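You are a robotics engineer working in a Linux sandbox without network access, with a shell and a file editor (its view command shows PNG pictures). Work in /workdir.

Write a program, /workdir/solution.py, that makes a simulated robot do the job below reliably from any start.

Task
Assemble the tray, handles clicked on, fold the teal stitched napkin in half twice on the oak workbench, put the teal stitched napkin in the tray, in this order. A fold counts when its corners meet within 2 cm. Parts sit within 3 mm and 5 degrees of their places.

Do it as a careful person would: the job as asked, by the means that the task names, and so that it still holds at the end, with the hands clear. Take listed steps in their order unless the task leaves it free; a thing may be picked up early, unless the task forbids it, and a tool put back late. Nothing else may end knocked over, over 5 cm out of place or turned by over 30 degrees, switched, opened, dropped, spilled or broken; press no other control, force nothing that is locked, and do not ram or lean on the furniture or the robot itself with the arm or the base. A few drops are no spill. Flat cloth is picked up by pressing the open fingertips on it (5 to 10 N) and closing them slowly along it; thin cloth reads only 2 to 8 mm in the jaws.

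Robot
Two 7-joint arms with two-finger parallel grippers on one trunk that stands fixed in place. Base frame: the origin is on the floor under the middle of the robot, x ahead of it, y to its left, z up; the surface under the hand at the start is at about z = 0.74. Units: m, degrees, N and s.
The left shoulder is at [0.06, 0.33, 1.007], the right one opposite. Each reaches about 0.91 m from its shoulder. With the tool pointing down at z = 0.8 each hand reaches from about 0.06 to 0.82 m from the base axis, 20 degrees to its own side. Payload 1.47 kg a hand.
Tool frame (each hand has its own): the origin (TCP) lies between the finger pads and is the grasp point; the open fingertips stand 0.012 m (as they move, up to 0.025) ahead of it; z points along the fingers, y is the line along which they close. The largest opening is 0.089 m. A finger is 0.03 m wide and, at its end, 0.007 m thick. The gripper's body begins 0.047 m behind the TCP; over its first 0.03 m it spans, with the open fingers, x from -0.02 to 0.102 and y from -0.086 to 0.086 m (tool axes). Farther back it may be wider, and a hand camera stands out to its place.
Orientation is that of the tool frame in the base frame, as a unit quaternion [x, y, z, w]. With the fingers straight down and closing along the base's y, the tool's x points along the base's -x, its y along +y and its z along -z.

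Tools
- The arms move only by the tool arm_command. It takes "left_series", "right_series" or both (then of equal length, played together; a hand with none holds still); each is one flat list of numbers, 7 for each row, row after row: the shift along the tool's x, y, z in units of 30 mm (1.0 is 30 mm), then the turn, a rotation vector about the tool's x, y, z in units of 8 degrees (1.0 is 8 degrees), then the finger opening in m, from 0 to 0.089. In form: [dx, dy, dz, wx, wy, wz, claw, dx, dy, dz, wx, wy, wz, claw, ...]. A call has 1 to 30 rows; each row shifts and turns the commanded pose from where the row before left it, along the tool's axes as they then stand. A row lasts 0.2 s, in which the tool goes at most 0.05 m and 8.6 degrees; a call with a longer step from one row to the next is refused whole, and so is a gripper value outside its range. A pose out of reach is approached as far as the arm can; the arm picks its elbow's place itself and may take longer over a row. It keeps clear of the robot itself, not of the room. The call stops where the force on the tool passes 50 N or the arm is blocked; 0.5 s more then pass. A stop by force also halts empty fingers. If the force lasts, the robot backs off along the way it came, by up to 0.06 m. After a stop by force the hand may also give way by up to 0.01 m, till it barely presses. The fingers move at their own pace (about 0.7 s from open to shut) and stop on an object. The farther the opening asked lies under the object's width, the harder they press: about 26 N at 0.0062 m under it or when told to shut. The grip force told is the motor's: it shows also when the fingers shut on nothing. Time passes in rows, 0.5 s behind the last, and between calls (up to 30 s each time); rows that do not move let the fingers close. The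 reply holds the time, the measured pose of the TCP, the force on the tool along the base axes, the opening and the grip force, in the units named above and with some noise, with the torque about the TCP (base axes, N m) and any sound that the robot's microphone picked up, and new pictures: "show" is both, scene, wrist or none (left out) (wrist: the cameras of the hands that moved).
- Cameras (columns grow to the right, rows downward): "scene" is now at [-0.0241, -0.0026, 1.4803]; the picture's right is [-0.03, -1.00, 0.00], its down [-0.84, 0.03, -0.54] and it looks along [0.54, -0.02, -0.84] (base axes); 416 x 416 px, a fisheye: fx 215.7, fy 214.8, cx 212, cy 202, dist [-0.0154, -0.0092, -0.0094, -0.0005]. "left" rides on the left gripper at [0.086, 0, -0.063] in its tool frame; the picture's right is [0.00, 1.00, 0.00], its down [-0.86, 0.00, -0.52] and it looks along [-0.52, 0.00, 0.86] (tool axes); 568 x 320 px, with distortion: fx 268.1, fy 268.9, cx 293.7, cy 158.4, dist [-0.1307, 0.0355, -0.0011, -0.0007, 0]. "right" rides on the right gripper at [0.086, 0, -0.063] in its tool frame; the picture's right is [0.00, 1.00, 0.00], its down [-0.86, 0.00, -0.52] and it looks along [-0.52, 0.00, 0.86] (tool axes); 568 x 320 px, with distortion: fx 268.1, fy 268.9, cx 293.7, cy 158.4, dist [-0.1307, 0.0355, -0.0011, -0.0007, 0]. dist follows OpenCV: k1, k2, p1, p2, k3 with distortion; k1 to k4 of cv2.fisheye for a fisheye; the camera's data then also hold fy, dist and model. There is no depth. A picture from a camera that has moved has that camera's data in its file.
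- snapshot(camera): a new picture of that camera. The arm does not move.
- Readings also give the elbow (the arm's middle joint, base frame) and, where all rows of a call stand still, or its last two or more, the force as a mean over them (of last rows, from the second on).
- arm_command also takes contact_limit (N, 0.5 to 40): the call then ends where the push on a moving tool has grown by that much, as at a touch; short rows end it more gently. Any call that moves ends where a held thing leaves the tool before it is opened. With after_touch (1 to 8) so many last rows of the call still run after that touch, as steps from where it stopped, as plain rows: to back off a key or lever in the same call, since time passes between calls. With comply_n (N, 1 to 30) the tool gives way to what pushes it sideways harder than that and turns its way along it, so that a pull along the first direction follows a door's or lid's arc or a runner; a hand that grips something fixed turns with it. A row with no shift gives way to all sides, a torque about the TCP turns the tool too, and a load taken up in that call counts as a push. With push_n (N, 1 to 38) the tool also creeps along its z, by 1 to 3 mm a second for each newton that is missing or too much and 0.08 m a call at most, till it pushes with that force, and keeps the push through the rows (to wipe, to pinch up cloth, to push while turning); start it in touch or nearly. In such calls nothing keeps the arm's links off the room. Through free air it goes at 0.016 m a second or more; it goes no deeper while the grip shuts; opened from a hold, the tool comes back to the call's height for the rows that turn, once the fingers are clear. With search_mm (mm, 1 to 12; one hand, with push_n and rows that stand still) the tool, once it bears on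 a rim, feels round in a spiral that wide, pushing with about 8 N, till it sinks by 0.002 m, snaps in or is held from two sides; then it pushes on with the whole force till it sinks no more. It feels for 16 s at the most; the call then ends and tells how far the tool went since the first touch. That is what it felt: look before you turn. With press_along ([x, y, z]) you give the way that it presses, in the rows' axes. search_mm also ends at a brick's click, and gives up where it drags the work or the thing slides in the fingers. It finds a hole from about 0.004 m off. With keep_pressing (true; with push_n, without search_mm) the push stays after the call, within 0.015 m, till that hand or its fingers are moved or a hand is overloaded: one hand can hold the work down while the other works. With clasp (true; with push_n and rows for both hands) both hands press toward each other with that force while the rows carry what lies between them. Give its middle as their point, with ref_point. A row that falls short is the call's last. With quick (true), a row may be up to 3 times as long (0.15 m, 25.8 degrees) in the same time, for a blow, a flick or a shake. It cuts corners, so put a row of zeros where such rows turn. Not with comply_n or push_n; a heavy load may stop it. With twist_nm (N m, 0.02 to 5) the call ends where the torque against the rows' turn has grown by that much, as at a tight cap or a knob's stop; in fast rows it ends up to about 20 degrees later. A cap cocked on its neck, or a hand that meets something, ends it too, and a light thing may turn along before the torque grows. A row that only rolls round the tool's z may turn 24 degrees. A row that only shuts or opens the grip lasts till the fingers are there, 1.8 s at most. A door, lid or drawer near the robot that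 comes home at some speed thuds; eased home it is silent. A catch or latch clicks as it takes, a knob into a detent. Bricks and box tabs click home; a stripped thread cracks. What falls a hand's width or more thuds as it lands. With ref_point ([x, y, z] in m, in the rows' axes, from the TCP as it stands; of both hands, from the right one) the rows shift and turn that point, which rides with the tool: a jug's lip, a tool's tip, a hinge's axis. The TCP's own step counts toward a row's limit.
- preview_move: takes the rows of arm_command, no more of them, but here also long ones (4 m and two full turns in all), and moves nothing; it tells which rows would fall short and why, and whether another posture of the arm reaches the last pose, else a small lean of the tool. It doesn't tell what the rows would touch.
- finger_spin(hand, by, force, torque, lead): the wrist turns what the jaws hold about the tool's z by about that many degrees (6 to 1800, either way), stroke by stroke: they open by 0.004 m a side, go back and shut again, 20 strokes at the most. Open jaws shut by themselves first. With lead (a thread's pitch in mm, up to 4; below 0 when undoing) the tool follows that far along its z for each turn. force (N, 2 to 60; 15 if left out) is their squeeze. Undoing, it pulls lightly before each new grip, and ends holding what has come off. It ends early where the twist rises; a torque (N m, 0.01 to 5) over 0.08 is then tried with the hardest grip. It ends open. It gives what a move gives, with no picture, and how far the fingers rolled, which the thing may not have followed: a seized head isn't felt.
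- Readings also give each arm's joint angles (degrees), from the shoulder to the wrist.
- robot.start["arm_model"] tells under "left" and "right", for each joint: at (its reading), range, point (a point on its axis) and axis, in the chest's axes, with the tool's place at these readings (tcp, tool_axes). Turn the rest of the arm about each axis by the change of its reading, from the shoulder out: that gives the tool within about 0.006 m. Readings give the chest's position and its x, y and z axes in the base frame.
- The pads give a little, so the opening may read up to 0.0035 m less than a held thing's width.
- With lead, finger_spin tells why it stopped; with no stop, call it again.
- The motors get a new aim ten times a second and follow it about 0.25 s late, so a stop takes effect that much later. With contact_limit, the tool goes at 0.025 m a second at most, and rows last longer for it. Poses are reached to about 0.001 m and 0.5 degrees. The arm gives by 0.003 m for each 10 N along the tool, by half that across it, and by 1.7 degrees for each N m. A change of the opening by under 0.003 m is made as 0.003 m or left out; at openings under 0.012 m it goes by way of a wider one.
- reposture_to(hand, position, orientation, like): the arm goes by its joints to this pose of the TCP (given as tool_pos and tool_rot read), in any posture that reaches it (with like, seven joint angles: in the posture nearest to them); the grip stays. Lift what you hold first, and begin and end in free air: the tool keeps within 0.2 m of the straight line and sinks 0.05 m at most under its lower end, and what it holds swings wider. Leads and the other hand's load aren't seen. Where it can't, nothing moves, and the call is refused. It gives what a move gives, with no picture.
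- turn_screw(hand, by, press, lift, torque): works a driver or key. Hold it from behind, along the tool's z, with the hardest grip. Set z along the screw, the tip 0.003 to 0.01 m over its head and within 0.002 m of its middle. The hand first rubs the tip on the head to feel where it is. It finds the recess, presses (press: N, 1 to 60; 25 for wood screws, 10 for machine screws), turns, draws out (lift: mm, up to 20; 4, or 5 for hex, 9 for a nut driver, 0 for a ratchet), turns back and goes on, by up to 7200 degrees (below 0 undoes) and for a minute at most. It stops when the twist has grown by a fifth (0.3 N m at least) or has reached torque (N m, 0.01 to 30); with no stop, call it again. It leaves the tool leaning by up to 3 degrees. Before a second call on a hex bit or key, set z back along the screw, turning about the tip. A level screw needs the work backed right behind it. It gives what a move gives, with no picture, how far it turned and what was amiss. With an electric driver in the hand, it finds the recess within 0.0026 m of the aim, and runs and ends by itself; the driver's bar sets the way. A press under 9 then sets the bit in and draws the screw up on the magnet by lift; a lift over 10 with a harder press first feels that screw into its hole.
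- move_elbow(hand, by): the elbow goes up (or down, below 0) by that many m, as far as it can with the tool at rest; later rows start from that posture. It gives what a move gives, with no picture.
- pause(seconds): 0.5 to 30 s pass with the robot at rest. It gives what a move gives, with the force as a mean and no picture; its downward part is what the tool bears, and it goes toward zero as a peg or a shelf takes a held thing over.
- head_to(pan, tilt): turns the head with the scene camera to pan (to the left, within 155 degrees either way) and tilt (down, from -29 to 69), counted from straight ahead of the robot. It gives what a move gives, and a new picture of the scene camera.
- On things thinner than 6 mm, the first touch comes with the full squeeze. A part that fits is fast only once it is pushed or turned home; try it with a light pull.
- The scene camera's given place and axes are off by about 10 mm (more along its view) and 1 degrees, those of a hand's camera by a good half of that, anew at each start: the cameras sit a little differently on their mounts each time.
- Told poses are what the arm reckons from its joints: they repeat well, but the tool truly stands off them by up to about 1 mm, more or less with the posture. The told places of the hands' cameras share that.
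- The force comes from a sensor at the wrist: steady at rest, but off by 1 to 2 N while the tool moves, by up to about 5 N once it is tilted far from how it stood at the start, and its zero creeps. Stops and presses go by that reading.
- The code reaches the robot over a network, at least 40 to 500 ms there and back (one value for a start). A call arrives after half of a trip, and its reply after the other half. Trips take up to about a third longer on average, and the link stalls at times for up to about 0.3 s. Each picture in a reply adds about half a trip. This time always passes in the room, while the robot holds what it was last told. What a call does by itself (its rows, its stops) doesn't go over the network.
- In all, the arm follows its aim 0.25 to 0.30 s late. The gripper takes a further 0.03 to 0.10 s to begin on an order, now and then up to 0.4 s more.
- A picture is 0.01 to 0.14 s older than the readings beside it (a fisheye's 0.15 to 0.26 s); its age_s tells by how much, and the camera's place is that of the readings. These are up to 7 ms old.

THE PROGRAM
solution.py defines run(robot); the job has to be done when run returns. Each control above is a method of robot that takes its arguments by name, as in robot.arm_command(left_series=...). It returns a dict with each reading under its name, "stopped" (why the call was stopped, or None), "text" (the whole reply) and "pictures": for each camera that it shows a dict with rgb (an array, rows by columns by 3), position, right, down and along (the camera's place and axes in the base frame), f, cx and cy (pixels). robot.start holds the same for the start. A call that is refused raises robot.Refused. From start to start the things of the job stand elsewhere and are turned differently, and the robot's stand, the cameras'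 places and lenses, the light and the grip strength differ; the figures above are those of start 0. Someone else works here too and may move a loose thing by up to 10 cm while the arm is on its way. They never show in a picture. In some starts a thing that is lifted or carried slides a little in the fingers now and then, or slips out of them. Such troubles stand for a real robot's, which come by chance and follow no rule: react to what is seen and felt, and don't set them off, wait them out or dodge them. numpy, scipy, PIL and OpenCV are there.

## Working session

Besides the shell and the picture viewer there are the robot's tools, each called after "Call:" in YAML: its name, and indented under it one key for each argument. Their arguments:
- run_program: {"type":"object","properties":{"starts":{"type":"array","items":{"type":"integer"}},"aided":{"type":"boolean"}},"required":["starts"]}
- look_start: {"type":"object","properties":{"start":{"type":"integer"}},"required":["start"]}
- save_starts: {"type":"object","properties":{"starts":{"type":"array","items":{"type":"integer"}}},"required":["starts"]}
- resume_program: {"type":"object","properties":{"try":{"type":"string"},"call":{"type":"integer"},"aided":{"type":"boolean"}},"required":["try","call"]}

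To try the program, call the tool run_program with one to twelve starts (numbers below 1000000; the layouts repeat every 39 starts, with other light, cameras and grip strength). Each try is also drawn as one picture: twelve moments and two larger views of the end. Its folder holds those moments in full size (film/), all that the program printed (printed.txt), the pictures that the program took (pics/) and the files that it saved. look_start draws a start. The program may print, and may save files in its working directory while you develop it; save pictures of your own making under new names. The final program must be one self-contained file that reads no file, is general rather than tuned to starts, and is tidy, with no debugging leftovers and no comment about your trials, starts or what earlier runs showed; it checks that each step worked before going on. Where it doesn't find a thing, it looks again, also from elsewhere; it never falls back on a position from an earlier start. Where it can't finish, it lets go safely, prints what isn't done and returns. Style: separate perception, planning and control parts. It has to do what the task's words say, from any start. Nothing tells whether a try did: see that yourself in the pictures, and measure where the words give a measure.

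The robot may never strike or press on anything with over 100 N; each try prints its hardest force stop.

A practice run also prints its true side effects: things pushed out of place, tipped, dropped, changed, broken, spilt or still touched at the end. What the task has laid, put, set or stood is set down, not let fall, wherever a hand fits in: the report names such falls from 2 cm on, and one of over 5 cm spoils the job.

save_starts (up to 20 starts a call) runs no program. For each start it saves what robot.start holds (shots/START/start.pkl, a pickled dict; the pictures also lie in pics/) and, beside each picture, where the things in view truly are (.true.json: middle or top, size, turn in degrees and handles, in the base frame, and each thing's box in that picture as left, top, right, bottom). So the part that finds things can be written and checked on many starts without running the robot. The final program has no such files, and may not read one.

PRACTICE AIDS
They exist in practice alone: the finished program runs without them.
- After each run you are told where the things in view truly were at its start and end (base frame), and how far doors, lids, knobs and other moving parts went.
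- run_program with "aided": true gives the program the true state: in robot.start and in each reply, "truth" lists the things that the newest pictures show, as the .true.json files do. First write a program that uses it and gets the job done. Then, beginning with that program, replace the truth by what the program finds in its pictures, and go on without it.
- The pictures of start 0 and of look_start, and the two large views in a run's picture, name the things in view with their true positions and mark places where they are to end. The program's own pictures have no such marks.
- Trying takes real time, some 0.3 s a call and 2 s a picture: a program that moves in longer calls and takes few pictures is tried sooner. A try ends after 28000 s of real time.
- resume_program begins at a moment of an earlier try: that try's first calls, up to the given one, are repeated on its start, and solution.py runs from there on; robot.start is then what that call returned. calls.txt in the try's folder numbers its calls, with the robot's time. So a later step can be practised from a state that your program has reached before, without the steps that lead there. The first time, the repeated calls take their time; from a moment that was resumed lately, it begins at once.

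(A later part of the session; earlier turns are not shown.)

```bash
cd /workdir; cat src/30_find.py src/40_plan.py
```

```text
# ======================================================================================
# Perception: the kit and its sides
# ======================================================================================
def best_match(view, image, centre, half, yaws, pattern, reach, step):
    """Where, within `half` of the centre, a flat pattern fits the image best; gives its score and frame."""
    seen, points = view.from_above(image, centre, half + reach, step)
    ticks = np.arange(-reach, reach + step / 2, step)
    grid = ticks[:, None, None] * X + ticks[None, :, None] * Y
    fits = []
    for yaw in yaws:
        scores = cv2.matchTemplate(seen, pattern(grid @ turn(Z, yaw)).astype(np.float32), cv2.TM_CCORR)
        row, column = np.array(np.unravel_index(np.argmax(scores), scores.shape)) + len(ticks) // 2
        fits.append((scores.max(), Pose(points[row, column], turn(Z, yaw))))
    return max(fits, key=lambda fit: fit[0])


def spot_kit(view, centre, half, yaws):
    """A first estimate of the kit's frame from the blue board round the brown base, or None."""
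    def pattern(points):
        off_board = Box(Pose(), *Kit.BOARD).distance(points + Z * 3 * MM)
        base = np.abs(points).max(-1) < 0.098
        bare, beyond = (off_board < 0) & ~base, (off_board >= 0) & (off_board < 0.04)
        return bare / bare.sum() - 0.5 * base / base.sum() - beyond / beyond.sum()

    _, blue, light = view.colours()
    board = ramp(blue, 0.08, 0.24) * ramp(light, -1.5, -1.0) * ramp(light, 0.55, 0.3)
    score, pose = best_match(view, board, at_level(centre, BENCH_LEVEL + 8 * MM), half, yaws, pattern, 0.42, 4 * MM)
    return pose.raised(-8 * MM) if score > 0.3 else None


def spot_grooves(view, guess):
    """The kit's frame as this view alone shows it, from the dark grooves of the base."""
    def pattern(points):
        x, y = np.abs(points[..., 0]), np.abs(points[..., 1])
        off = np.where(np.minimum(x, y) < 0.075, np.abs(np.maximum(x, y) - Kit.WALL_AT), 1.0)
        floor, rim = off < 3 * MM, (off > 4 * MM) & (off < 10 * MM)
        return floor / floor.sum() - rim / rim.sum()

    size = int(14 * MM * view.pixels_per_metre(guess.p)) | 1
    dark = cv2.morphologyEx(view.logs[..., 0], cv2.MORPH_BLACKHAT, np.ones((size, size)))
    yaws = guess.yaw + np.arange(-7.5, 8, 1.5)
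    return best_match(view, np.minimum(dark, 0.5), guess(Z * Kit.FLOOR), 0.05, yaws, pattern, 0.105, MM)[1].raised(-Kit.FLOOR)


def groove_segments():
    for at, rim in itertools.product((-83, 83), (-1, 1)):
        yield (-76, at + 3.25 * rim, 14), (76, at + 3.25 * rim, 14), (0, -rim, 0)
        yield (at + 3.25 * rim, -76, 14), (at + 3.25 * rim, 76, 14), (-rim, 0, 0)


def top_segments(kind):
    """The rim of a side's upper face."""
    if kind == "plain side":
        runs, ends = [(0, 34, 78.5, 34), (87.5, 34, 97, 34)], [(79.7, 1), (86.3, -1), (98, 1)]
    else:
        runs, ends = [(0, 34, 21, 34), (24, 42, 34, 42), (60, 34, 97, 34)], [(98, 1)]
    for way in (-1, 1):
        for (x0, z0, x1, z1), rim in itertools.product(runs, (-1, 1)):
            yield (way * x0, 3 * rim, z0), (way * x1, 3 * rim, z1), (0, rim, 0)
        for x, out in ends:
            yield (way * x, -1.5, 34), (way * x, 1.5, 34), (way * out, 0, 0)
        if kind == "notched side":
            yield (way * 22.5, -1.5, 42), (way * 22.5, 1.5, 42), (-way, 0, 0)


GROOVES = Edges(groove_segments())
SIDE_TOPS = {kind: Edges(top_segments(kind)) for kind in ("plain side", "notched side")}


def calibrate(views, kit, doubt):
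    """Find how the camera sits on its mount, together with the kit's frame, from the base's grooves.

    `doubt` tells how far off the kit's frame may be in x, y, z (mm) and yaw.
    """
    lens, solids = views[0].lens, kit.uprights()
    scale, x = np.r_[[6 * MM] * 3, [0.012] * 3, np.array(doubt[:3]) * MM, np.radians(doubt[3])], np.zeros(10)

    def frame(x):
        return kit.pose.nudged(np.r_[x[6:9] * scale[6:9], 0.0, 0.0, x[9] * scale[9]])

    def misfit(x):
        return np.concatenate([edge_misfit(view, frame(x), match, x[:6] * scale[:6])
                               for view, match in zip(views, matches)])

    matches = [GROOVES.match(view, spot_grooves(view, kit.pose), 6) for view in views]
    x = least_squares(lambda x: np.r_[misfit(x) / 2, x], x, max_nfev=10).x
    for span in (5, 3, 2, 1.5):
        lens.error = x[:6] * scale[:6]
        matches = [GROOVES.match(view, frame(x), span, solids) for view in views]
        x = least_squares(lambda x: np.r_[softened(misfit(x), span / 4) / 0.5, x], x, max_nfev=8).x
    lens.error = x[:6] * scale[:6]
    return frame(x), (np.abs(misfit(x)) < 0.7).sum() / max(sum(match[3] for match in matches), 100)


def free_bench(view, level):
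    """Points of the bench, each with its distance from whatever is not bare bench."""
    red, blue, _ = view.colours()
    bare, points = view.from_above(np.hypot(red, blue) < 0.12, np.array([0.5, 0.0, level]), 0.6, 5 * MM)
    bare = cv2.medianBlur((bare > 0.5).astype(np.uint8), 3)
    return points.reshape(-1, 3), cv2.distanceTransform(bare, cv2.DIST_L2, 5).ravel() * 5 * MM


def fit_tray(views, kit, hiding=(), without=None, doubt=3.0):
    """The tray's frame from its free grooves and the walls that stand in the others."""
    walls = [side for side in kit.sides if side.fitted]
    segments = [(a, b, out) for a, b, out in groove_segments()
                if all(length(side.place.p[:2] - (np.add(a, b) * MM / 2)[:2]) > 0.01 for side in walls)]
    for side in walls:
        segments += [(side.place(np.array(a) * MM) / MM, side.place(np.array(b) * MM) / MM, side.place.R @ out)
                     for a, b, out in top_segments(side.kind)]
    solids = [*kit.uprights(without), *hiding]
    return Edges(segments).fit(views, kit.pose, (doubt, doubt, 0.2, 0.01, 0.01, doubt / 2), lambda pose: solids)


def fit_standing_side(views, side, guess, solids, doubt):
    return SIDE_TOPS[side.kind].fit(views, guess, doubt, lambda pose: solids + side.boxes(pose))


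# ======================================================================================
# Perception: the handles
# ======================================================================================
CLIP_CORNERS = np.array(list(itertools.product((-22, 22), (-5, 5), (0, 14)))) * MM
BAIL_LINE = np.array([(way * x, 0, z) for way in (-1, 1)
                      for x, z in [(17, 13), (17, 27), (16.2, 30), (14, 32.2), (11, 33)][::-way]]) * MM
BAIL_RADIUS = 2.5 * MM
HANDLE_POINTS = np.array([(x, y, z) for x in (-20.5, -10, 0, 10, 20.5) for y in (-3.5, 3.5) for z in (1.5, 12.5)]
                         + [(x, 0, z) for x in (-17, 17) for z in (18, 21, 24, 27)] * 2
                         + [(x, 0, 33) for x in (-12, -6, 0, 6, 12)] * 2) * MM


def brass(view):
    _, blue, light = view.colours()
    return ramp(blue, -0.22, -0.52) * ramp(light, -2.2, -1.6)


def spot_handles(view, level):
    """Where the view shows patches of brass."""
    count, _, sizes, centres = cv2.connectedComponentsWithStats((brass(view) > 0.6).astype(np.uint8))
    spots = [(view.on_level(centres[k], level), sizes[k, cv2.CC_STAT_AREA]) for k in range(1, count)]
    return [point for point, area in sorted(spots, key=lambda spot: -spot[1])
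            if area / view.pixels_per_metre(point) ** 2 > 70e-6 and 0.1 < point[0] < 1.1 and abs(point[1]) < 1.0]


def handle_cover(view, pose, pixels):
    """How much of each pixel a handle at this pose would fill."""
    corners = view.project(pose(CLIP_CORNERS))
    hull = corners[cv2.convexHull(corners.astype(np.float32), returnPoints=False)[:, 0]]
    sides = unit(np.roll(hull, -1, 0) - hull)
    normals = np.c_[sides[:, 1], -sides[:, 0]]
    normals *= np.sign(((hull - hull.mean(0)) * normals).sum(1))[:, None]
    outside = (pixels @ normals.T - (hull * normals).sum(1)).max(1)
    line, radius = view.project(pose(BAIL_LINE)), BAIL_RADIUS * view.pixels_per_metre(pose(Z * 0.025))
    for a, b in zip(line, line[1:]):
        t = np.clip((pixels - a) @ (b - a) / max((b - a) @ (b - a), 1e-9), 0.0, 1.0)
        outside = np.minimum(outside, length(pixels - a - t[:, None] * (b - a)) - radius)
    return 0.5 - 0.5 * np.tanh(outside / 1.2)


class BrassPatch:
    """The brass that one view shows round a point, and where something else may hide it."""

    def __init__(self, view, centre, solids, others=(), radius=0.045):
        self.view, size = view, radius * view.pixels_per_metre(centre)
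        middle, self.stride = view.project(centre), max(1, int(size / 45))
        ticks = np.arange(-int(size), int(size) + 1, self.stride)
        grid = np.stack(np.meshgrid(ticks, ticks), -1) + np.round(middle)
        self.corner, inside = grid[0, 0], view.inside(grid, 0)
        shown = sample(brass(view), grid) * inside
        behind = view.eye + view.rays(grid) * (length(centre - view.eye) + 0.012)
        unsure = hidden_by([*solids, *view.fingers], view.eye, behind)
        unsure = (cv2.dilate(unsure.astype(np.uint8), np.ones((3, 3))) > 0) & (shown < 0.6) | ~inside
        for other in others:
            unsure |= handle_cover(view, other, grid.reshape(-1, 2)).reshape(unsure.shape) > 0.1
        self.pixels, self.shown = grid[~unsure], shown[~unsure]
        blur = 1.5 * MM * view.pixels_per_metre(centre) / self.stride
        self.map = np.pad(cv2.GaussianBlur(np.where(unsure, 0.45, shown), (0, 0), blur)[1:-1, 1:-1], 1)

    def support(self, points):
        cells = np.round((self.view.project(points) - self.corner) / self.stride).astype(int)
        cells = np.clip(cells, 0, len(self.map) - 1)
        return self.map[cells[..., 1], cells[..., 0]]

    def misfit(self, pose):
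        return handle_cover(self.view, pose, self.pixels) - self.shown


def fit_handle(patches, guess, doubt=(8, 8, 8, 25, 25, 25)):
    """The pose near the guess whose outline fits the brass, its misfit, and the share of it that is seen."""
    scale = np.r_[np.array(doubt[:3]) * MM, np.radians(doubt[3:])]
    result = least_squares(lambda x: np.concatenate([p.misfit(guess.nudged(x * scale)) for p in patches] + [x]),
                           np.zeros(6), max_nfev=15, diff_step=1e-3, ftol=1e-3)
    pose = guess.nudged(result.x * scale)
    covers = [handle_cover(patch.view, pose, patch.pixels) for patch in patches]
    seen = sum(np.minimum(cover, patch.shown).sum() for cover, patch in zip(covers, patches))
    return pose, result.cost, seen / max(sum(cover.sum() for cover in covers), 150.0)


def find_handle(views, centre, kit, others=(), without=None):
    """The pose of a handle that lies in any way near the centre, or None."""
    solids = [box for box in kit.uprights(without) if not any(box.distance(o.p) < 0.03 for o in others)]
    patches = [BrassPatch(view, centre, solids, others) for view in views]
    richest = max(patches, key=lambda patch: patch.shown.sum())
    lit = richest.pixels[richest.shown > 0.6]
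    if len(lit) < 25:
        return None
    count = 24000
    axes = Rotation.random(count, random_state=RANDOM).as_matrix()
    seen = richest.view.on_level(RANDOM.choice(lit, count), centre[2] + RANDOM.uniform(-0.01, 0.02, count))
    positions = seen - np.einsum("nij,nj->ni", axes, RANDOM.choice(HANDLE_POINTS, count))

    def score(positions, axes):
        points = placed(HANDLE_POINTS, positions, axes)
        sunk = np.maximum(kit.level - points[..., 2].min(1), 0.0)
        return sum(patch.support(points).mean(1) for patch in patches) / len(patches) - 30 * sunk

    choices = []
    for pose in search_poses(score, positions, axes, 3 * MM, 10.0):
        if len(choices) < 4 and all(angle_between(pose.R[:, 2], other.R[:, 2]) > 25
                                    or abs(pose.R[:, 0] @ other.R[:, 0]) < 0.9 for other in choices):
            choices.append(pose)
    pose, _, share = min((fit_handle(patches, choice) for choice in choices), key=lambda fit: fit[1])
    return pose if share > 0.7 else None


# ======================================================================================
# Planning: what an arm can reach, where it looks from, how it grips and which way it goes
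# ======================================================================================
class Reach:
    """One arm's kinematics."""

    WRIST_BACK, WRIST_OFFSET, STRETCH = 0.247, 0.076, 0.6485

    def __init__(self, readings, hand):
        model = readings["arm_model"][hand]
        chest = Pose(readings["chest position"], np.array(readings["chest axes"]).T)
        self.points, self.axes = chest(model["point"]), unit(model["axis"]) @ chest.R.T
        self.shoulder, self.zero_angles = self.points[0], np.radians(model["at"])
        self.zero_tool = chest @ Pose(model["tcp"], np.array(model["tool_axes"]).T)
        self.limits = np.array(model["range"], float)

    def to_wrist(self, pose):
        return pose.p - self.WRIST_BACK * pose.R[:, 2] - self.shoulder

    def spare(self, pose):
        """How much farther the arm could stretch at this pose of the tool."""
        v = self.to_wrist(pose)
        along = v @ pose.R[:, 2]
        return self.STRETCH - np.hypot(along, np.sqrt(max(v @ v - along ** 2, 0.0)) - self.WRIST_OFFSET)

    def roll(self, pose):
        """The tool's turn away from facing straight out from the shoulder."""
        return wrap(self._split(pose.R)[0] - heading(self.to_wrist(pose)))

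    @staticmethod
    def _split(R):
        """Axes as (facing, lean): the upright tool's heading and the turn that leans it."""
        axis = np.array([R[1, 2], -R[0, 2], 0.0])
        lean = unit(axis) * np.arctan2(length(axis), -R[2, 2])
        return heading(rotation(lean).T @ R[:, 0]), lean

    def _forward(self, angles):
        frame, points, axes = Pose(), [], []
        for point, axis, angle in zip(self.points, self.axes, angles - self.zero_angles):
            points.append(frame(point))
            axes.append(frame.R @ axis)
            R = rotation(axis * angle)
            frame = frame @ Pose(point - R @ point, R)
        return frame @ self.zero_tool, np.array(points), np.array(axes)

    def angles(self, goal):
        """Joint angles for the pose with the elbow straight up, whatever the joints' limits."""
        angles = np.radians([heading(self.to_wrist(goal)), 20.0, 0.0, 110.0, 0.0, 50.0, -self.roll(goal)])
        for _ in range(40):
            tool, points, axes = self._forward(angles)
            error = np.r_[goal.p - tool.p, 0.3 * rotation_vector(goal.R @ tool.R.T)]
            if length(error) < 2 * MM:
                break
            jacobian = np.r_[np.cross(axes, tool.p - points).T, 0.3 * axes.T] * [1, 1, 0, 1, 1, 1, 1]
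            step = jacobian.T @ np.linalg.solve(jacobian @ jacobian.T + 1e-4 * np.eye(6), error)
            angles = angles + step * min(1.0, 0.3 / max(np.abs(step).max(), 1e-9))
        return np.degrees(angles)

    def nearly_allows(self, pose):
        return self.spare(pose) > 3 * MM and abs(self.roll(pose)) < 150

    def allows(self, pose):
        if not self.nearly_allows(pose):
            return False
        angles = self.angles(pose)
        return bool(np.all((angles > self.limits[:, 0] + 1) & (angles < self.limits[:, 1] - 1)) and abs(angles[6]) < 155)

    def between(self, a, b, step, count=1):
        """Poses from a (left out) to b; the wrist goes the way round that keeps it in range."""
        (facing, lean_a), (facing_b, lean_b) = self._split(a.R), self._split(b.R)
        swing = self.roll(b) - self.roll(a)
        swing += wrap(facing_b - facing - swing)
        angle = abs(swing) + np.degrees(length(lean_b - lean_a))
        count = int(max(count, np.ceil(length(b.p - a.p) / step), np.ceil(angle / 8.0)))
        return [Pose(a.p + t * (b.p - a.p), rotation(lean_a + t * (lean_b - lean_a)) @ tool_axes(facing + t * swing))
                for t in np.arange(1, count + 1) / count]

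    def leaned_in(self, pose, about, spare=0.012):
        """The pose, leaned about a point towards the shoulder as far as the reach needs."""
        axis = np.cross(Z, at_level(self.shoulder - about, 0.0))
        for degrees in range(0, 60, 4):
            leaned = pose.turned(axis, degrees, about)
            if self.spare(leaned) > spare:
                break
        return leaned


def plan_view(reach, solids, target, distance, facing, slant=0.0):
    """A pose from which the hand camera looks at the target; `slant` tips its view towards `facing`."""
    outline, sight = gripper_outline(WIDE_OPEN), CAMERA_SEAT.R[:, 2] + 0.12 * X
    axes = tool_axes(facing, slant + 25.0)
    for farther in np.arange(0.0, 0.2, 0.015):
        pose = Pose(target - axes @ (CAMERA_SEAT.p + unit(sight) * (distance + farther)), axes)
        pose = reach.leaned_in(pose, target)
        if keeps_clear(pose(outline), solids, 0.02):
            break
    return pose


def plan_route(reach, start, goal, outline, solids, margin=8 * MM):
    """Waypoints to the goal: straight if that is clear, else over what is in the way, as low as may be."""
    def clear(a, b):
        return all(keeps_clear(pose(outline), solids, margin) for pose in [a] + reach.between(a, b, 0.015))

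    if clear(start, goal):
        return [goal]
    for rise in np.arange(0.0, 0.16, 0.012):
        level = max(start.p[2], goal.p[2]) + rise
        up, over = (Pose(at_level(pose.p, level), pose.R) for pose in (start, goal))
        if clear(up, over):
            break
    return [up, over, goal]


class Grasp:
    """How a part is gripped: the tool's pose in its frame, the width between the jaws, and their opening before."""

    def __init__(self, tip, axes, width, opening):
        self.tool = Pose(tip - axes[:, 2] * fingertip_depth(width), axes)
        self.width, self.opening = width, opening

    def has_room(self, pose, solids):
        """Whether the gripper, open and shut, is clear of the solids with the part at this pose."""
        tool = pose @ self.tool
        return all(keeps_clear(tool(gripper_outline(opening)), solids, MM) for opening in (self.width, self.opening))

    def covers(self, points):
        """The share of these points of the part that lie between the pads."""
        local = self.tool.inv()(points)
        return np.mean((np.abs(local[:, 0]) < 14.5 * MM) & (local[:, 2] < fingertip_depth(self.width) - 0.7 * MM))


def top_grasp(part, offset, facing=0.0, lean=0.0, low=None):
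    """A grip across the part's thickness from over its top; `low` is the height of the fingertips on it."""
    low = low or (2.5 * MM if part.kind == "handle" else 12 * MM)
    tip = [offset, 0.0, low + 0.015 * abs(np.sin(np.radians(lean)))]
    return Grasp(tip, tool_axes(facing, lean), part.thickness, part.thickness + 0.02)


def plan_fitting(reach, part, place, solids):
    """A grasp with which the part can be taken as it stands and put in its place, and the pose to put it at."""
    if part.pose.tilt > (25 if part.kind == "handle" else 50):
        return None
    is_side = part.kind != "handle"
    offsets = (0.0, -0.02, 0.02, -0.04, 0.04, -0.06, 0.06) if is_side else (0.0,)
    lows = (12 * MM, 21 * MM) if is_side else (2.5 * MM, 7 * MM)
    options = []
    for offset, facing, lean, low in itertools.product(offsets, (0, 180), range(-16, 49, 8), lows):
        grasp = top_grasp(part, offset, facing, lean, low)
        pick = part.pose @ grasp.tool
        if not (reach.nearly_allows(pick) and reach.nearly_allows(pick.raised(0.05))):
            continue
        for goal, tilt in itertools.product((place, place.reversed()), (0, -3, 3, -5, 5) if part.kind == "plain side" else (0,)):
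            goal = goal.turned(goal.R[:, 0], tilt)
            put = goal @ grasp.tool
            if reach.nearly_allows(put) and reach.nearly_allows(put.raised(0.05)):
                stretch = max(0.02 - min(reach.spare(pick), reach.spare(put)), 0.0)
                cost = (abs(offset) / 0.02 + abs(lean) / 16 + abs(tilt) / 2 + 3 * (low > lows[0]) + stretch / 0.008
                        + (reach.roll(pick) / 90) ** 2 + (reach.roll(put) / 90) ** 2)
                options.append((cost, grasp, goal))
    for _, grasp, goal in sorted(options, key=lambda option: option[0])[:150]:
        if all(grasp.has_room(pose, solids) and reach.allows(pose @ grasp.tool) for pose in (part.pose, goal)):
            return grasp, goal
    return None


def holds(part):
    """Pairs of faces by which a part can be gripped: their middle, half extent, direction and distance (mm)."""
    if part.kind == "handle":
        return [(7 * Z, (0, 4.5, 6.5), X, 44), (17.7 * Z, (9, 0.3, 0), Z, 35.5), (7 * Z, (9, 0, 6), Y, 10)]
    return ([(17 * Z + x * X, (9, 2.5, 0), Z, 34) for x in (0, -72, 72)]
            + [(z * Z + x * X, (9, 0, 7), Y, 6) for x in (0, -45, 45) for z in (8, 26)])


def can_be_passed_on(part, closing, axes, centre):
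    """Whether a grip leaves the other hand room to take the part from over its top."""
    if part.kind == "handle":
        return closing is X and axes[2, 0] < 0 and -0.12 < axes[2, 2] < 0.45
    return closing is Z and abs(axes[0, 2]) < 0.3 and centre @ axes[:, 0] > -1


def plan_loose_grasp(reach, part, solids):
    """The best grasp on a part that lies anyhow, and whether it can be handed over from it."""
    down, options = -part.pose.R[2], []
    grid = np.array(list(itertools.product((-1, -0.33, 0.33, 1), repeat=3)))
    for (centre, extent, closing, width), spin, skew, way in itertools.product(
            holds(part), (0, -12, 12, -25, 25, -38, 38), (0, -6, 6), (-1, 1)):
        if abs(closing @ down) > 0.7:
            continue
        approach = turn(closing, spin) @ unit(down - (down @ closing) * closing)
        axes = np.c_[np.cross(way * closing, approach), way * closing, approach] @ turn(X, skew)
        tool = part.pose @ Grasp(centre * MM, axes, width * MM, None).tool
        if not (reach.allows(tool) and reach.spare(tool.raised(0.04)) > 8 * MM):
            continue
        passable = can_be_passed_on(part, closing, axes, centre)
        faces = [(centre + side * closing * width / 2 + grid * extent) * MM for side in (-1, 1)]
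        for depth, aside, slack in itertools.product(np.arange(-3.0, 8.0, 1.2), (0, -5, 5, -10, 10, -15, 15), (20, 9)):
            grasp = Grasp((centre + axes @ [aside, 0.0, depth]) * MM, axes, width * MM, (width + slack) * MM)
            covered = min(grasp.covers(face) for face in faces)
            cost = (abs(spin) / 15 + abs(skew) / 5 + abs(aside) / 8 + (20 - slack) / 8 + depth / 10 + 5 * (1 - covered)
                    + 3 * abs(closing @ down) + abs(centre[0]) / 50 + 5 * (not passable))
            if covered > 0.3:
                options.append((cost, grasp, passable))
    for _, grasp, passable in sorted(options, key=lambda option: option[0]):
        if grasp.has_room(part.pose, solids):
            return grasp, passable
    raise Mishap(f"there is no room to grip the {part.kind}")


def plan_handover(part, grasp, spot):
    """Where the right hand holds the part out, and the left hand's grasp on it there."""
    held = Pose(spot + Z * 0.06, turn(X, -0.55 * angle_between(-grasp.tool.R[:, 2], Z)))
    held = max((held, held.reversed()), key=lambda pose: (pose @ grasp.tool).p[2] - pose(part.centre)[2])
    if part.kind == "handle":
        return held, top_grasp(part, 0.0, 0 if held.R[0, 0] > 0 else 180, low=4 * MM)
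    away = -np.sign(grasp.tool.R[0, 0])
    offset = grasp.tool(Z * 0.024)[0] + away * 0.07
    return held, top_grasp(part, offset, 0 if away > 0 else 180, low=14 * MM)


def plan_spot(bench, kit, part):
    """A free place on the bench that both hands reach with ease."""
    points, room = bench
    needed = 0.07 if part.kind == "handle" else 0.125
    for other in kit.parts:
        if other is not part:
            room = np.minimum(room, length((points - other.middle)[:, :2]) - (0.02 if other.kind == "handle" else 0.1))
    cost = length((points[:, :2] - [0.42, -0.06]) * [1.5, 1.0]) + 10 * np.maximum(needed - room, 0.0)
    return at_level(points[np.argmin(cost)], kit.level)
```

```bash
cd /workdir; cat src/50_control.py src/60_tray.py src/90_run.py
```

```text
# ======================================================================================
# Control
# ======================================================================================
class Link:
    """The robot's controls, and what it last told."""

    def __init__(self, robot):
        self.robot, self.readings, self.reply = robot, dict(robot.start), {}

    def call(self, control, **arguments):
        try:
            self.reply = getattr(self.robot, control)(**arguments)
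        except self.robot.Refused as refusal:
            raise Mishap(f"{control} was refused: {refusal}") from None
        self.readings.update(self.reply)
        return self.reply

    def play(self, rows_of, **options):
        """Run each hand's rows, all together. Tells whether they ended at a touch."""
        count = len(next(iter(rows_of.values())))
        for first in range(0, count, 30):
            series = {f"{arm.hand}_series": np.ravel(rows[first:first + 30]).tolist() for arm, rows in rows_of.items()}
            reply = self.call("arm_command", **series, **options)
            stopped = reply["stopped"] or ""
            if "as much as was asked" in stopped:
                return True
            if "left the tool" in stopped:
                raise Dropped("what was held slipped out of the fingers")
            if stopped and "search_mm" not in options:
                raise Mishap(stopped)
            if any("out of reach" in key for key in reply):
                raise FellShort("the arm fell short of a pose")
        return False

    def move(self, goals_of, step=0.045, rest=0, **options):
        """Take each hand through its goals, in step with the other."""
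        paths = {arm: [arm.pose] for arm in goals_of}
        for goals in zip(*goals_of.values()):
            count = max(len(arm.reach.between(paths[arm][-1], goal, step)) for arm, goal in zip(paths, goals))
            for arm, goal in zip(paths, goals):
                paths[arm] += arm.reach.between(paths[arm][-1], goal, step, count)
        return self.play({arm: arm.rows(path) + arm.still(rest) for arm, path in paths.items()}, **options)


class Dropped(Mishap):
    pass


class FellShort(Mishap):
    pass


class Arm:
    """One arm with its gripper and its camera."""

    def __init__(self, link, hand):
        self.link, self.hand = link, hand
        self.reach, self.lens = Reach(link.readings, hand), Lens()
        self.opening = min(WIDE_OPEN, self.width)

    def read(self, name):
        return self.link.readings[f"{self.hand}_{name}"]

    @property
    def pose(self):
        return Pose(self.read("tool_pos"), Rotation.from_quat(self.read("tool_rot")).as_matrix())

    @property
    def force(self):
        return np.array(self.read("force"))

    @property
    def width(self):
        return self.read("grip_width")

    @property
    def is_wound_up(self):
        return abs(self.read("joint angles")[2]) > 60

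    def boxes(self):
        return finger_boxes(self.pose, self.width) + body_boxes(self.pose)

    def rows(self, path):
        changes = [a.inv() @ b for a, b in zip(path, path[1:])]
        return [[*(change.p / 0.03), *(np.degrees(rotation_vector(change.R)) / 8.0), self.opening] for change in changes]

    def still(self, count):
        return [[0.0] * 6 + [self.opening]] * count

    def move(self, *goals, **options):
        return self.link.move({self: goals}, **options)

    def settle_at(self, goal):
        """Take out what is left of the error after a move to the goal."""
        for _ in range(2):
            if length(goal.p - self.pose.p) < 0.5 * MM and length(rotation_vector(goal.R @ self.pose.R.T)) < 0.004:
                break
            self.move(goal, rest=2)

    def feel_towards(self, goal, force, step=3 * MM):
        """Go slowly towards the goal; tells whether the tool touched something on the way."""
        return self.move(goal, step=step, contact_limit=force)

    def press_down(self, force, rows=4, **options):
        along = (self.pose.R.T @ -Z).tolist()
        self.link.play({self: self.still(rows)}, push_n=force, press_along=along, **options)

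    def grip(self, opening):
        self.opening = float(np.clip(opening, 0.0, WIDE_OPEN))
        self.link.play({self: self.still(1)})

    def reposture(self, goal):
        """Go to the pose with the elbow up and the wrist in the middle of its range."""
        like = np.clip(self.reach.angles(goal), *self.reach.limits.T)
        self.link.call("reposture_to", hand=self.hand, position=goal.p.tolist(),
                       orientation=Rotation.from_matrix(goal.R).as_quat().tolist(), like=like.tolist())

    def look(self):
        picture = self.link.call("snapshot", camera=self.hand)["pictures"][self.hand]
        return View(picture, self.lens, self.width)


class Workplace:
    """Both arms and the head at the bench, with what is known to stand on it."""

    def __init__(self, robot):
        self.link = Link(robot)
        self.left, self.right = Arm(self.link, "left"), Arm(self.link, "right")
        self.head_lens, self.kit = Lens(), None

    def other(self, arm):
        return self.right if arm is self.left else self.left

    def solids(self, without=None):
        return self.kit.solids(without) if self.kit else []

    def parking(self, arm):
        return Pose([0.48, 0.52 * np.sign(arm.reach.shoulder[1]), BENCH_LEVEL + 0.24], tool_axes(0))

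    def park(self, arm):
        self.travel(arm, self.parking(arm))

    def travel(self, arm, goal, carrying=None, rest=0):
        """Go to the goal clear of everything; `carrying` is the held part and its grasp."""
        outline, part = gripper_outline(max(arm.opening, arm.width)), None
        if carrying:
            part, grasp = carrying
            outline = np.r_[outline, grasp.tool.inv()(part.outline)]
        solids = self.solids(part) + self.other(arm).boxes()
        if not carrying and arm.is_wound_up:
            self.unwind(arm)
        try:
            arm.move(*plan_route(arm.reach, arm.pose, goal, outline, solids), rest=rest)
        except FellShort:
            if not carrying:
                self.unwind(arm)
            arm.move(*plan_route(arm.reach, arm.pose, goal, outline, solids), rest=rest)

    def unwind(self, arm):
        """Rise into free air and bring the elbow back up."""
        high = Pose(at_level(arm.pose.p, max(arm.pose.p[2], BENCH_LEVEL + 0.2)), arm.pose.R)
        try:
            arm.move(high)
        except FellShort:
            pass
        outward = at_level(arm.pose.p - arm.reach.shoulder, 0.0)
        above = arm.reach.shoulder + unit(outward) * np.clip(length(outward), 0.4, 0.6)
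        arm.reposture(Pose(at_level(above, high.p[2]), tool_axes(heading(outward))))

    def look_at(self, arm, target, distance, facing=None, slant=0.0):
        facing = heading(target - arm.reach.shoulder) if facing is None else facing
        self.travel(arm, plan_view(arm.reach, self.solids(), target, distance, facing, slant), rest=2)
        return arm.look()

    def overview(self, pan=0.0, tilt=55.0):
        self.link.call("head_to", pan=pan, tilt=tilt)
        self.link.call("pause", seconds=0.5)
        return View(self.link.call("snapshot", camera="scene")["pictures"]["scene"], self.head_lens)


# ======================================================================================
# The job: the tray
# ======================================================================================
class TrayBuilder:
    """Fits the four sides and the two handles; the right hand does the fitting."""

    ATTEMPTS = 9

    def __init__(self, place):
        self.place, self.arm, self.helper = place, place.right, place.left
        self.bench = None

    @property
    def kit(self):
        return self.place.kit

    # ---- getting to know the scene ----------------------------------------------------
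    def survey(self):
        for arm in (self.helper, self.arm):
            arm.reposture(self.place.parking(arm))
        self.retry(self.find_kit)
        self.retry(self.calibrate_helper)
        self.find_handles()

    def find_kit(self, attempt):
        self.place.park(self.arm)
        view = self.place.overview(pan=(-5, -25, 15)[attempt % 3])
        pose = spot_kit(view, np.array([0.68, -0.05, 0.0]), 0.3, np.arange(-180.0, 180.0, 4.0))
        if pose is None:
            raise Mishap("the tray kit is not in sight")
        self.place.kit, self.bench = Kit(pose), free_bench(view, BENCH_LEVEL)
        middle, ahead = pose(Z * Kit.FLOOR), heading(pose.p - self.arm.reach.shoulder)
        views = [self.place.look_at(self.arm, middle, distance, ahead + turned, slant)
                 for distance, turned, slant in ((0.29, -100, -20), (0.2, -20, -10), (0.24, 70, 0))]
        pose, share = calibrate(views, self.kit, (30, 30, 2, 5))
        if share < 0.5:
            raise Mishap("the tray's base was not made out")
        self.place.kit = Kit(pose)

    def calibrate_helper(self, attempt):
        self.place.park(self.arm)
        middle, ahead = self.kit.pose(Z * Kit.FLOOR), heading(self.kit.pose.p - self.helper.reach.shoulder)
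        views = [self.place.look_at(self.helper, middle, distance, ahead + turned + 10 * attempt, slant)
                 for distance, turned, slant in ((0.3, 35, 5), (0.2, -25, -10))]
        self.place.park(self.helper)
        if calibrate(views, self.kit, (0.3, 0.3, 0.3, 0.1))[1] < 0.5:
            self.find_kit(attempt)
            raise Mishap("the left hand did not make out the tray's base")

    def find_handles(self):
        """Note roughly where the handles that are in sight lie."""
        for target, distance, turned in (((0, -0.2), 0.36, 0), ((-0.08, -0.36), 0.3, 25), ((0.08, -0.3), 0.3, -25),
                                         ((0, 0), 0.36, 0), ((-0.2, -0.15), 0.36, 0), ((0, -0.55), 0.36, 0)):
            if len(self.kit.handles) == 2:
                return
            view = self.place.look_at(self.arm, self.kit.pose([*target, 0.0]), distance, self.kit.pose.yaw + turned)
            for point in spot_handles(view, self.kit.level + 8 * MM):
                if len(self.kit.handles) < 2 and all(length((point - h.middle)[:2]) > 0.045 for h in self.kit.handles):
                    handle = Part("handle", Pose(point - Z * 17 * MM))
                    self.kit.handles.append(handle)
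                    if not self.measure_handle(handle, point):
                        self.kit.handles.remove(handle)

    def measure_handle(self, handle, near):
        """Look closely at the handle from two sides; tells whether it was found."""
        ahead, views = heading(near - self.arm.reach.shoulder), []
        others = [other.pose for other in self.kit.handles if other is not handle]
        for aside, slant in ((-22, -8), (22, 12), (0, -28)):
            pose = plan_view(self.arm.reach, self.place.solids(), near, 0.17, ahead, slant)
            self.place.travel(self.arm, self.arm.reach.leaned_in(pose.turned(direction(ahead), aside, near), near), rest=2)
            views.append(self.arm.look())
            pose = len(views) > 1 and find_handle(views, near, self.kit, others, handle)
            if pose:
                handle.pose = pose
                return True
        return False

    def locate_handle(self, handle):
        if self.measure_handle(handle, handle.middle):
            return
        lost_at, others = handle.middle, [other for other in self.kit.handles if other is not handle]
        for shift in ((0, 0), (-0.15, 0.1), (-0.15, -0.2), (0.1, 0.15), (0.1, -0.2)):
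            view = self.place.look_at(self.arm, at_level(lost_at + [*shift, 0.0], self.kit.level), 0.36)
            for point in spot_handles(view, self.kit.level + 8 * MM):
                if all(length((point - other.middle)[:2]) > 0.04 for other in others) and self.measure_handle(handle, point):
                    return
        raise Mishap("a handle is not in sight")

    def locate_side(self, side):
        """Look along the side's top from either side of it."""
        middle, views = side.pose(Z * 0.034), []
        facing = min((side.pose.yaw, side.pose.yaw + 180), key=lambda f: abs(wrap(f - heading(middle - self.arm.reach.shoulder))))
        for aside in (-14, 14):
            pose = plan_view(self.arm.reach, self.place.solids(), middle, 0.21, facing, -5).turned(direction(facing), aside, middle)
            self.place.travel(self.arm, self.arm.reach.leaned_in(pose, middle), rest=2)
            views.append(self.arm.look())
        pose, share = fit_standing_side(views, side, side.pose, self.kit.uprights(side), (5, 4, 3, 0.5, 2, 3))
        if share < 0.45:
            raise Mishap(f"a {side.kind} is not in sight")
        side.pose = pose

    def locate(self, part):
        self.locate_handle(part) if part.kind == "handle" else self.locate_side(part)

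    # ---- the steps --------------------------------------------------------------------
    def retry(self, step, *arguments):
        """Try a step until it works, letting go of things after each mishap."""
        for attempt in range(self.ATTEMPTS):
            try:
                return step(*arguments, attempt)
            except Mishap as mishap:
                print(f"Trying again: {mishap}.")
                reason = mishap
                self.come_clear()
        raise Failed(reason)

    def come_clear(self):
        for arm in (self.helper, self.arm):
            if arm.opening < 0.015:
                arm.grip(arm.width + 0.02)
        if length(self.helper.pose.p - self.place.parking(self.helper).p) > 0.05:
            self.helper.move(self.helper.pose.shifted(-0.05 * self.helper.pose.R[:, 2]))
            self.place.park(self.helper)

    def fit_sides(self):
        for handle in self.kit.handles:
            self.retry(self.clear_base_of, handle)
        for side in self.kit.sides:
            self.retry(self.fit, side)

    def fit_handles(self):
        for seat in Kit.SEATS:
            self.find_handles()
            loose = [handle for handle in self.kit.handles if not handle.fitted]
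            if not loose:
                raise Failed("a handle was not found")
            handle = min(loose, key=lambda h: h.pose.tilt)
            handle.place = seat
            self.retry(self.fit, handle)

    def clear_base_of(self, handle, attempt):
        if attempt:
            self.locate(handle)
        if np.abs(self.kit.pose.inv()(handle.pose(handle.outline))[:, :2]).max(1).min() < 0.105:
            self.stand_up(handle)

    def fit(self, part, attempt):
        for _ in range(6):
            self.locate(part)
            if self.is_home(part):
                part.fitted = True
                return
            plan = plan_fitting(self.arm.reach, part, self.kit.pose @ part.place, self.place.solids(part))
            self.insert(part, *plan) if plan else self.stand_up(part)
        raise Mishap(f"a {part.kind} did not stay in its place")

    def is_home(self, part):
        off = (self.kit.pose @ part.place).inv() @ part.pose
        return length(off.p) < 2.2 * MM and off.tilt < 4.5 and abs(off.R[1, 0]) < 0.05

    # ---- handling ---------------------------------------------------------------------
    def take(self, arm, part, grasp):
        tool = part.pose @ grasp.tool
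        arm.opening = grasp.opening
        above = tool.shifted(-0.035 * tool.R[:, 2] if part.pose.tilt > 10 else Z * 0.035)
        self.place.travel(arm, above, rest=1)
        arm.settle_at(above)
        if arm.feel_towards(tool, 6, 5 * MM) and length(arm.pose.p - tool.p) > 4 * MM:
            arm.move(above)
            raise Mishap(f"the fingers met something on the way to a {part.kind}")
        arm.grip(0.0)
        if abs(arm.width - grasp.width) > 3.5 * MM:
            arm.grip(grasp.opening)
            arm.move(above)
            raise Mishap(f"the fingers missed a {part.kind}")

    def carry(self, arm, part, grasp, pose):
        """Take the held part to the pose; if it slips out, note where that was."""
        try:
            self.place.travel(arm, pose @ grasp.tool, (part, grasp), rest=2)
        finally:
            part.pose = arm.pose @ grasp.tool.inv()

    def set_down(self, arm, part, grasp, pose):
        """Lower the held part on to what is under the pose and leave it there."""
        self.carry(arm, part, grasp, pose.raised(0.012))
        arm.feel_towards((pose @ grasp.tool).raised(-2 * MM), 3, 1.5 * MM)
        self.release(arm, part, grasp)

    def release(self, arm, part, grasp):
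        part.pose = arm.pose @ grasp.tool.inv()
        arm.grip(grasp.opening)
        arm.move(arm.pose.raised(0.055))

    def stand_up(self, part):
        """Take a part that lies and stand it on the free bench; if that can't be done in one go, lay it there."""
        grasp, passable = plan_loose_grasp(self.arm.reach, part, self.place.solids(part))
        spot = plan_spot(self.bench, self.kit, part)
        self.take(self.arm, part, grasp)
        if not passable:
            laid = part.pose.turned(Z, 180 - heading(part.pose.R[:, 2]))
            lowest = min(laid(part.outline)[:, 2].min(), (laid @ grasp.tool)(gripper_outline(grasp.width))[:, 2].min())
            self.set_down(self.arm, part, grasp, laid.shifted(spot - at_level(laid(part.centre), lowest)))
            return
        held, second = plan_handover(part, grasp, spot)
        self.carry(self.arm, part, grasp, held)
        self.hand_over(part, grasp, second)
        self.set_down(self.helper, part, second, Pose(spot, turn(Z, held.yaw)))
        self.place.park(self.helper)

    def hand_over(self, part, grasp, second):
        tool = part.pose @ second.tool
        ready = tool.shifted(-0.06 * tool.R[:, 2])
        self.helper.opening = second.opening
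        self.place.travel(self.helper, ready.shifted([0.0, 0.04, 0.0]))
        self.helper.move(ready, rest=2)
        if part.kind == "handle":
            views = [self.helper.look(), self.arm.look()]
            pose, _, share = fit_handle([BrassPatch(view, part.middle, self.arm.boxes()) for view in views], part.pose)
            if share > 0.7:
                part.pose = pose
                tool = pose @ second.tool
        self.helper.move(tool.shifted(-0.04 * tool.R[:, 2]))
        self.helper.feel_towards(tool, 6, 5 * MM)
        self.helper.grip(0.0)
        if abs(self.helper.width - second.width) > 3 * MM:
            raise Mishap(f"the left hand missed a {part.kind}")
        self.arm.grip(grasp.opening)
        self.arm.move(self.arm.pose.shifted(-0.05 * self.arm.pose.R[:, 2]), self.arm.pose.shifted([0.0, -0.16, 0.08]))

    def insert(self, part, grasp, goal):
        came_from, in_kit = part.pose, self.kit.pose.inv() @ goal
        entry = {"plain side": 4, "notched side": 34, "handle": 18}[part.kind] * MM
        self.take(self.arm, part, grasp)
        self.carry(self.arm, part, grasp, goal.raised(entry + 0.012))
        pose, share = fit_tray([self.arm.look()], self.kit, without=None)
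        if share > 0.4:
            self.kit.move_to(pose)
        home = self.kit.pose @ in_kit @ grasp.tool
        self.arm.move(home.raised(entry + 3 * MM), rest=2)
        self.arm.settle_at(home.raised(entry + 3 * MM))
        if self.push_home(home, 30 if part.kind == "handle" else 10):
            self.release(self.arm, part, grasp)
        else:
            self.arm.move(home.raised(entry + 0.012))
            self.set_down(self.arm, part, grasp, came_from)
            raise Mishap(f"a {part.kind} did not go home")

    def push_home(self, home, force):
        """Lower the held part into its place, feeling for the way in where it catches."""
        def gap():
            return self.arm.pose.p[2] - home.p[2]

        for feel in range(4):
            self.arm.feel_towards(self.arm.pose.raised(-gap() - 4 * MM), 5)
            if gap() < 1.5 * MM:
                break
            self.arm.press_down(force, search_mm=4)
        self.arm.press_down(force)
        return gap() < 1.5 * MM


def run(robot):
    place = Workplace(robot)
    tray = TrayBuilder(place)
    steps = [("looking over the bench", tray.survey), ("fitting the tray's sides", tray.fit_sides),
             ("clicking the handles on", tray.fit_handles)]
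    for done, (_, step) in enumerate(steps):
        try:
            step()
        except (Failed, Mishap) as reason:
            print(f"Stopped: {reason}. Not done: {', '.join(name for name, _ in steps[done:])}.")
            return
```

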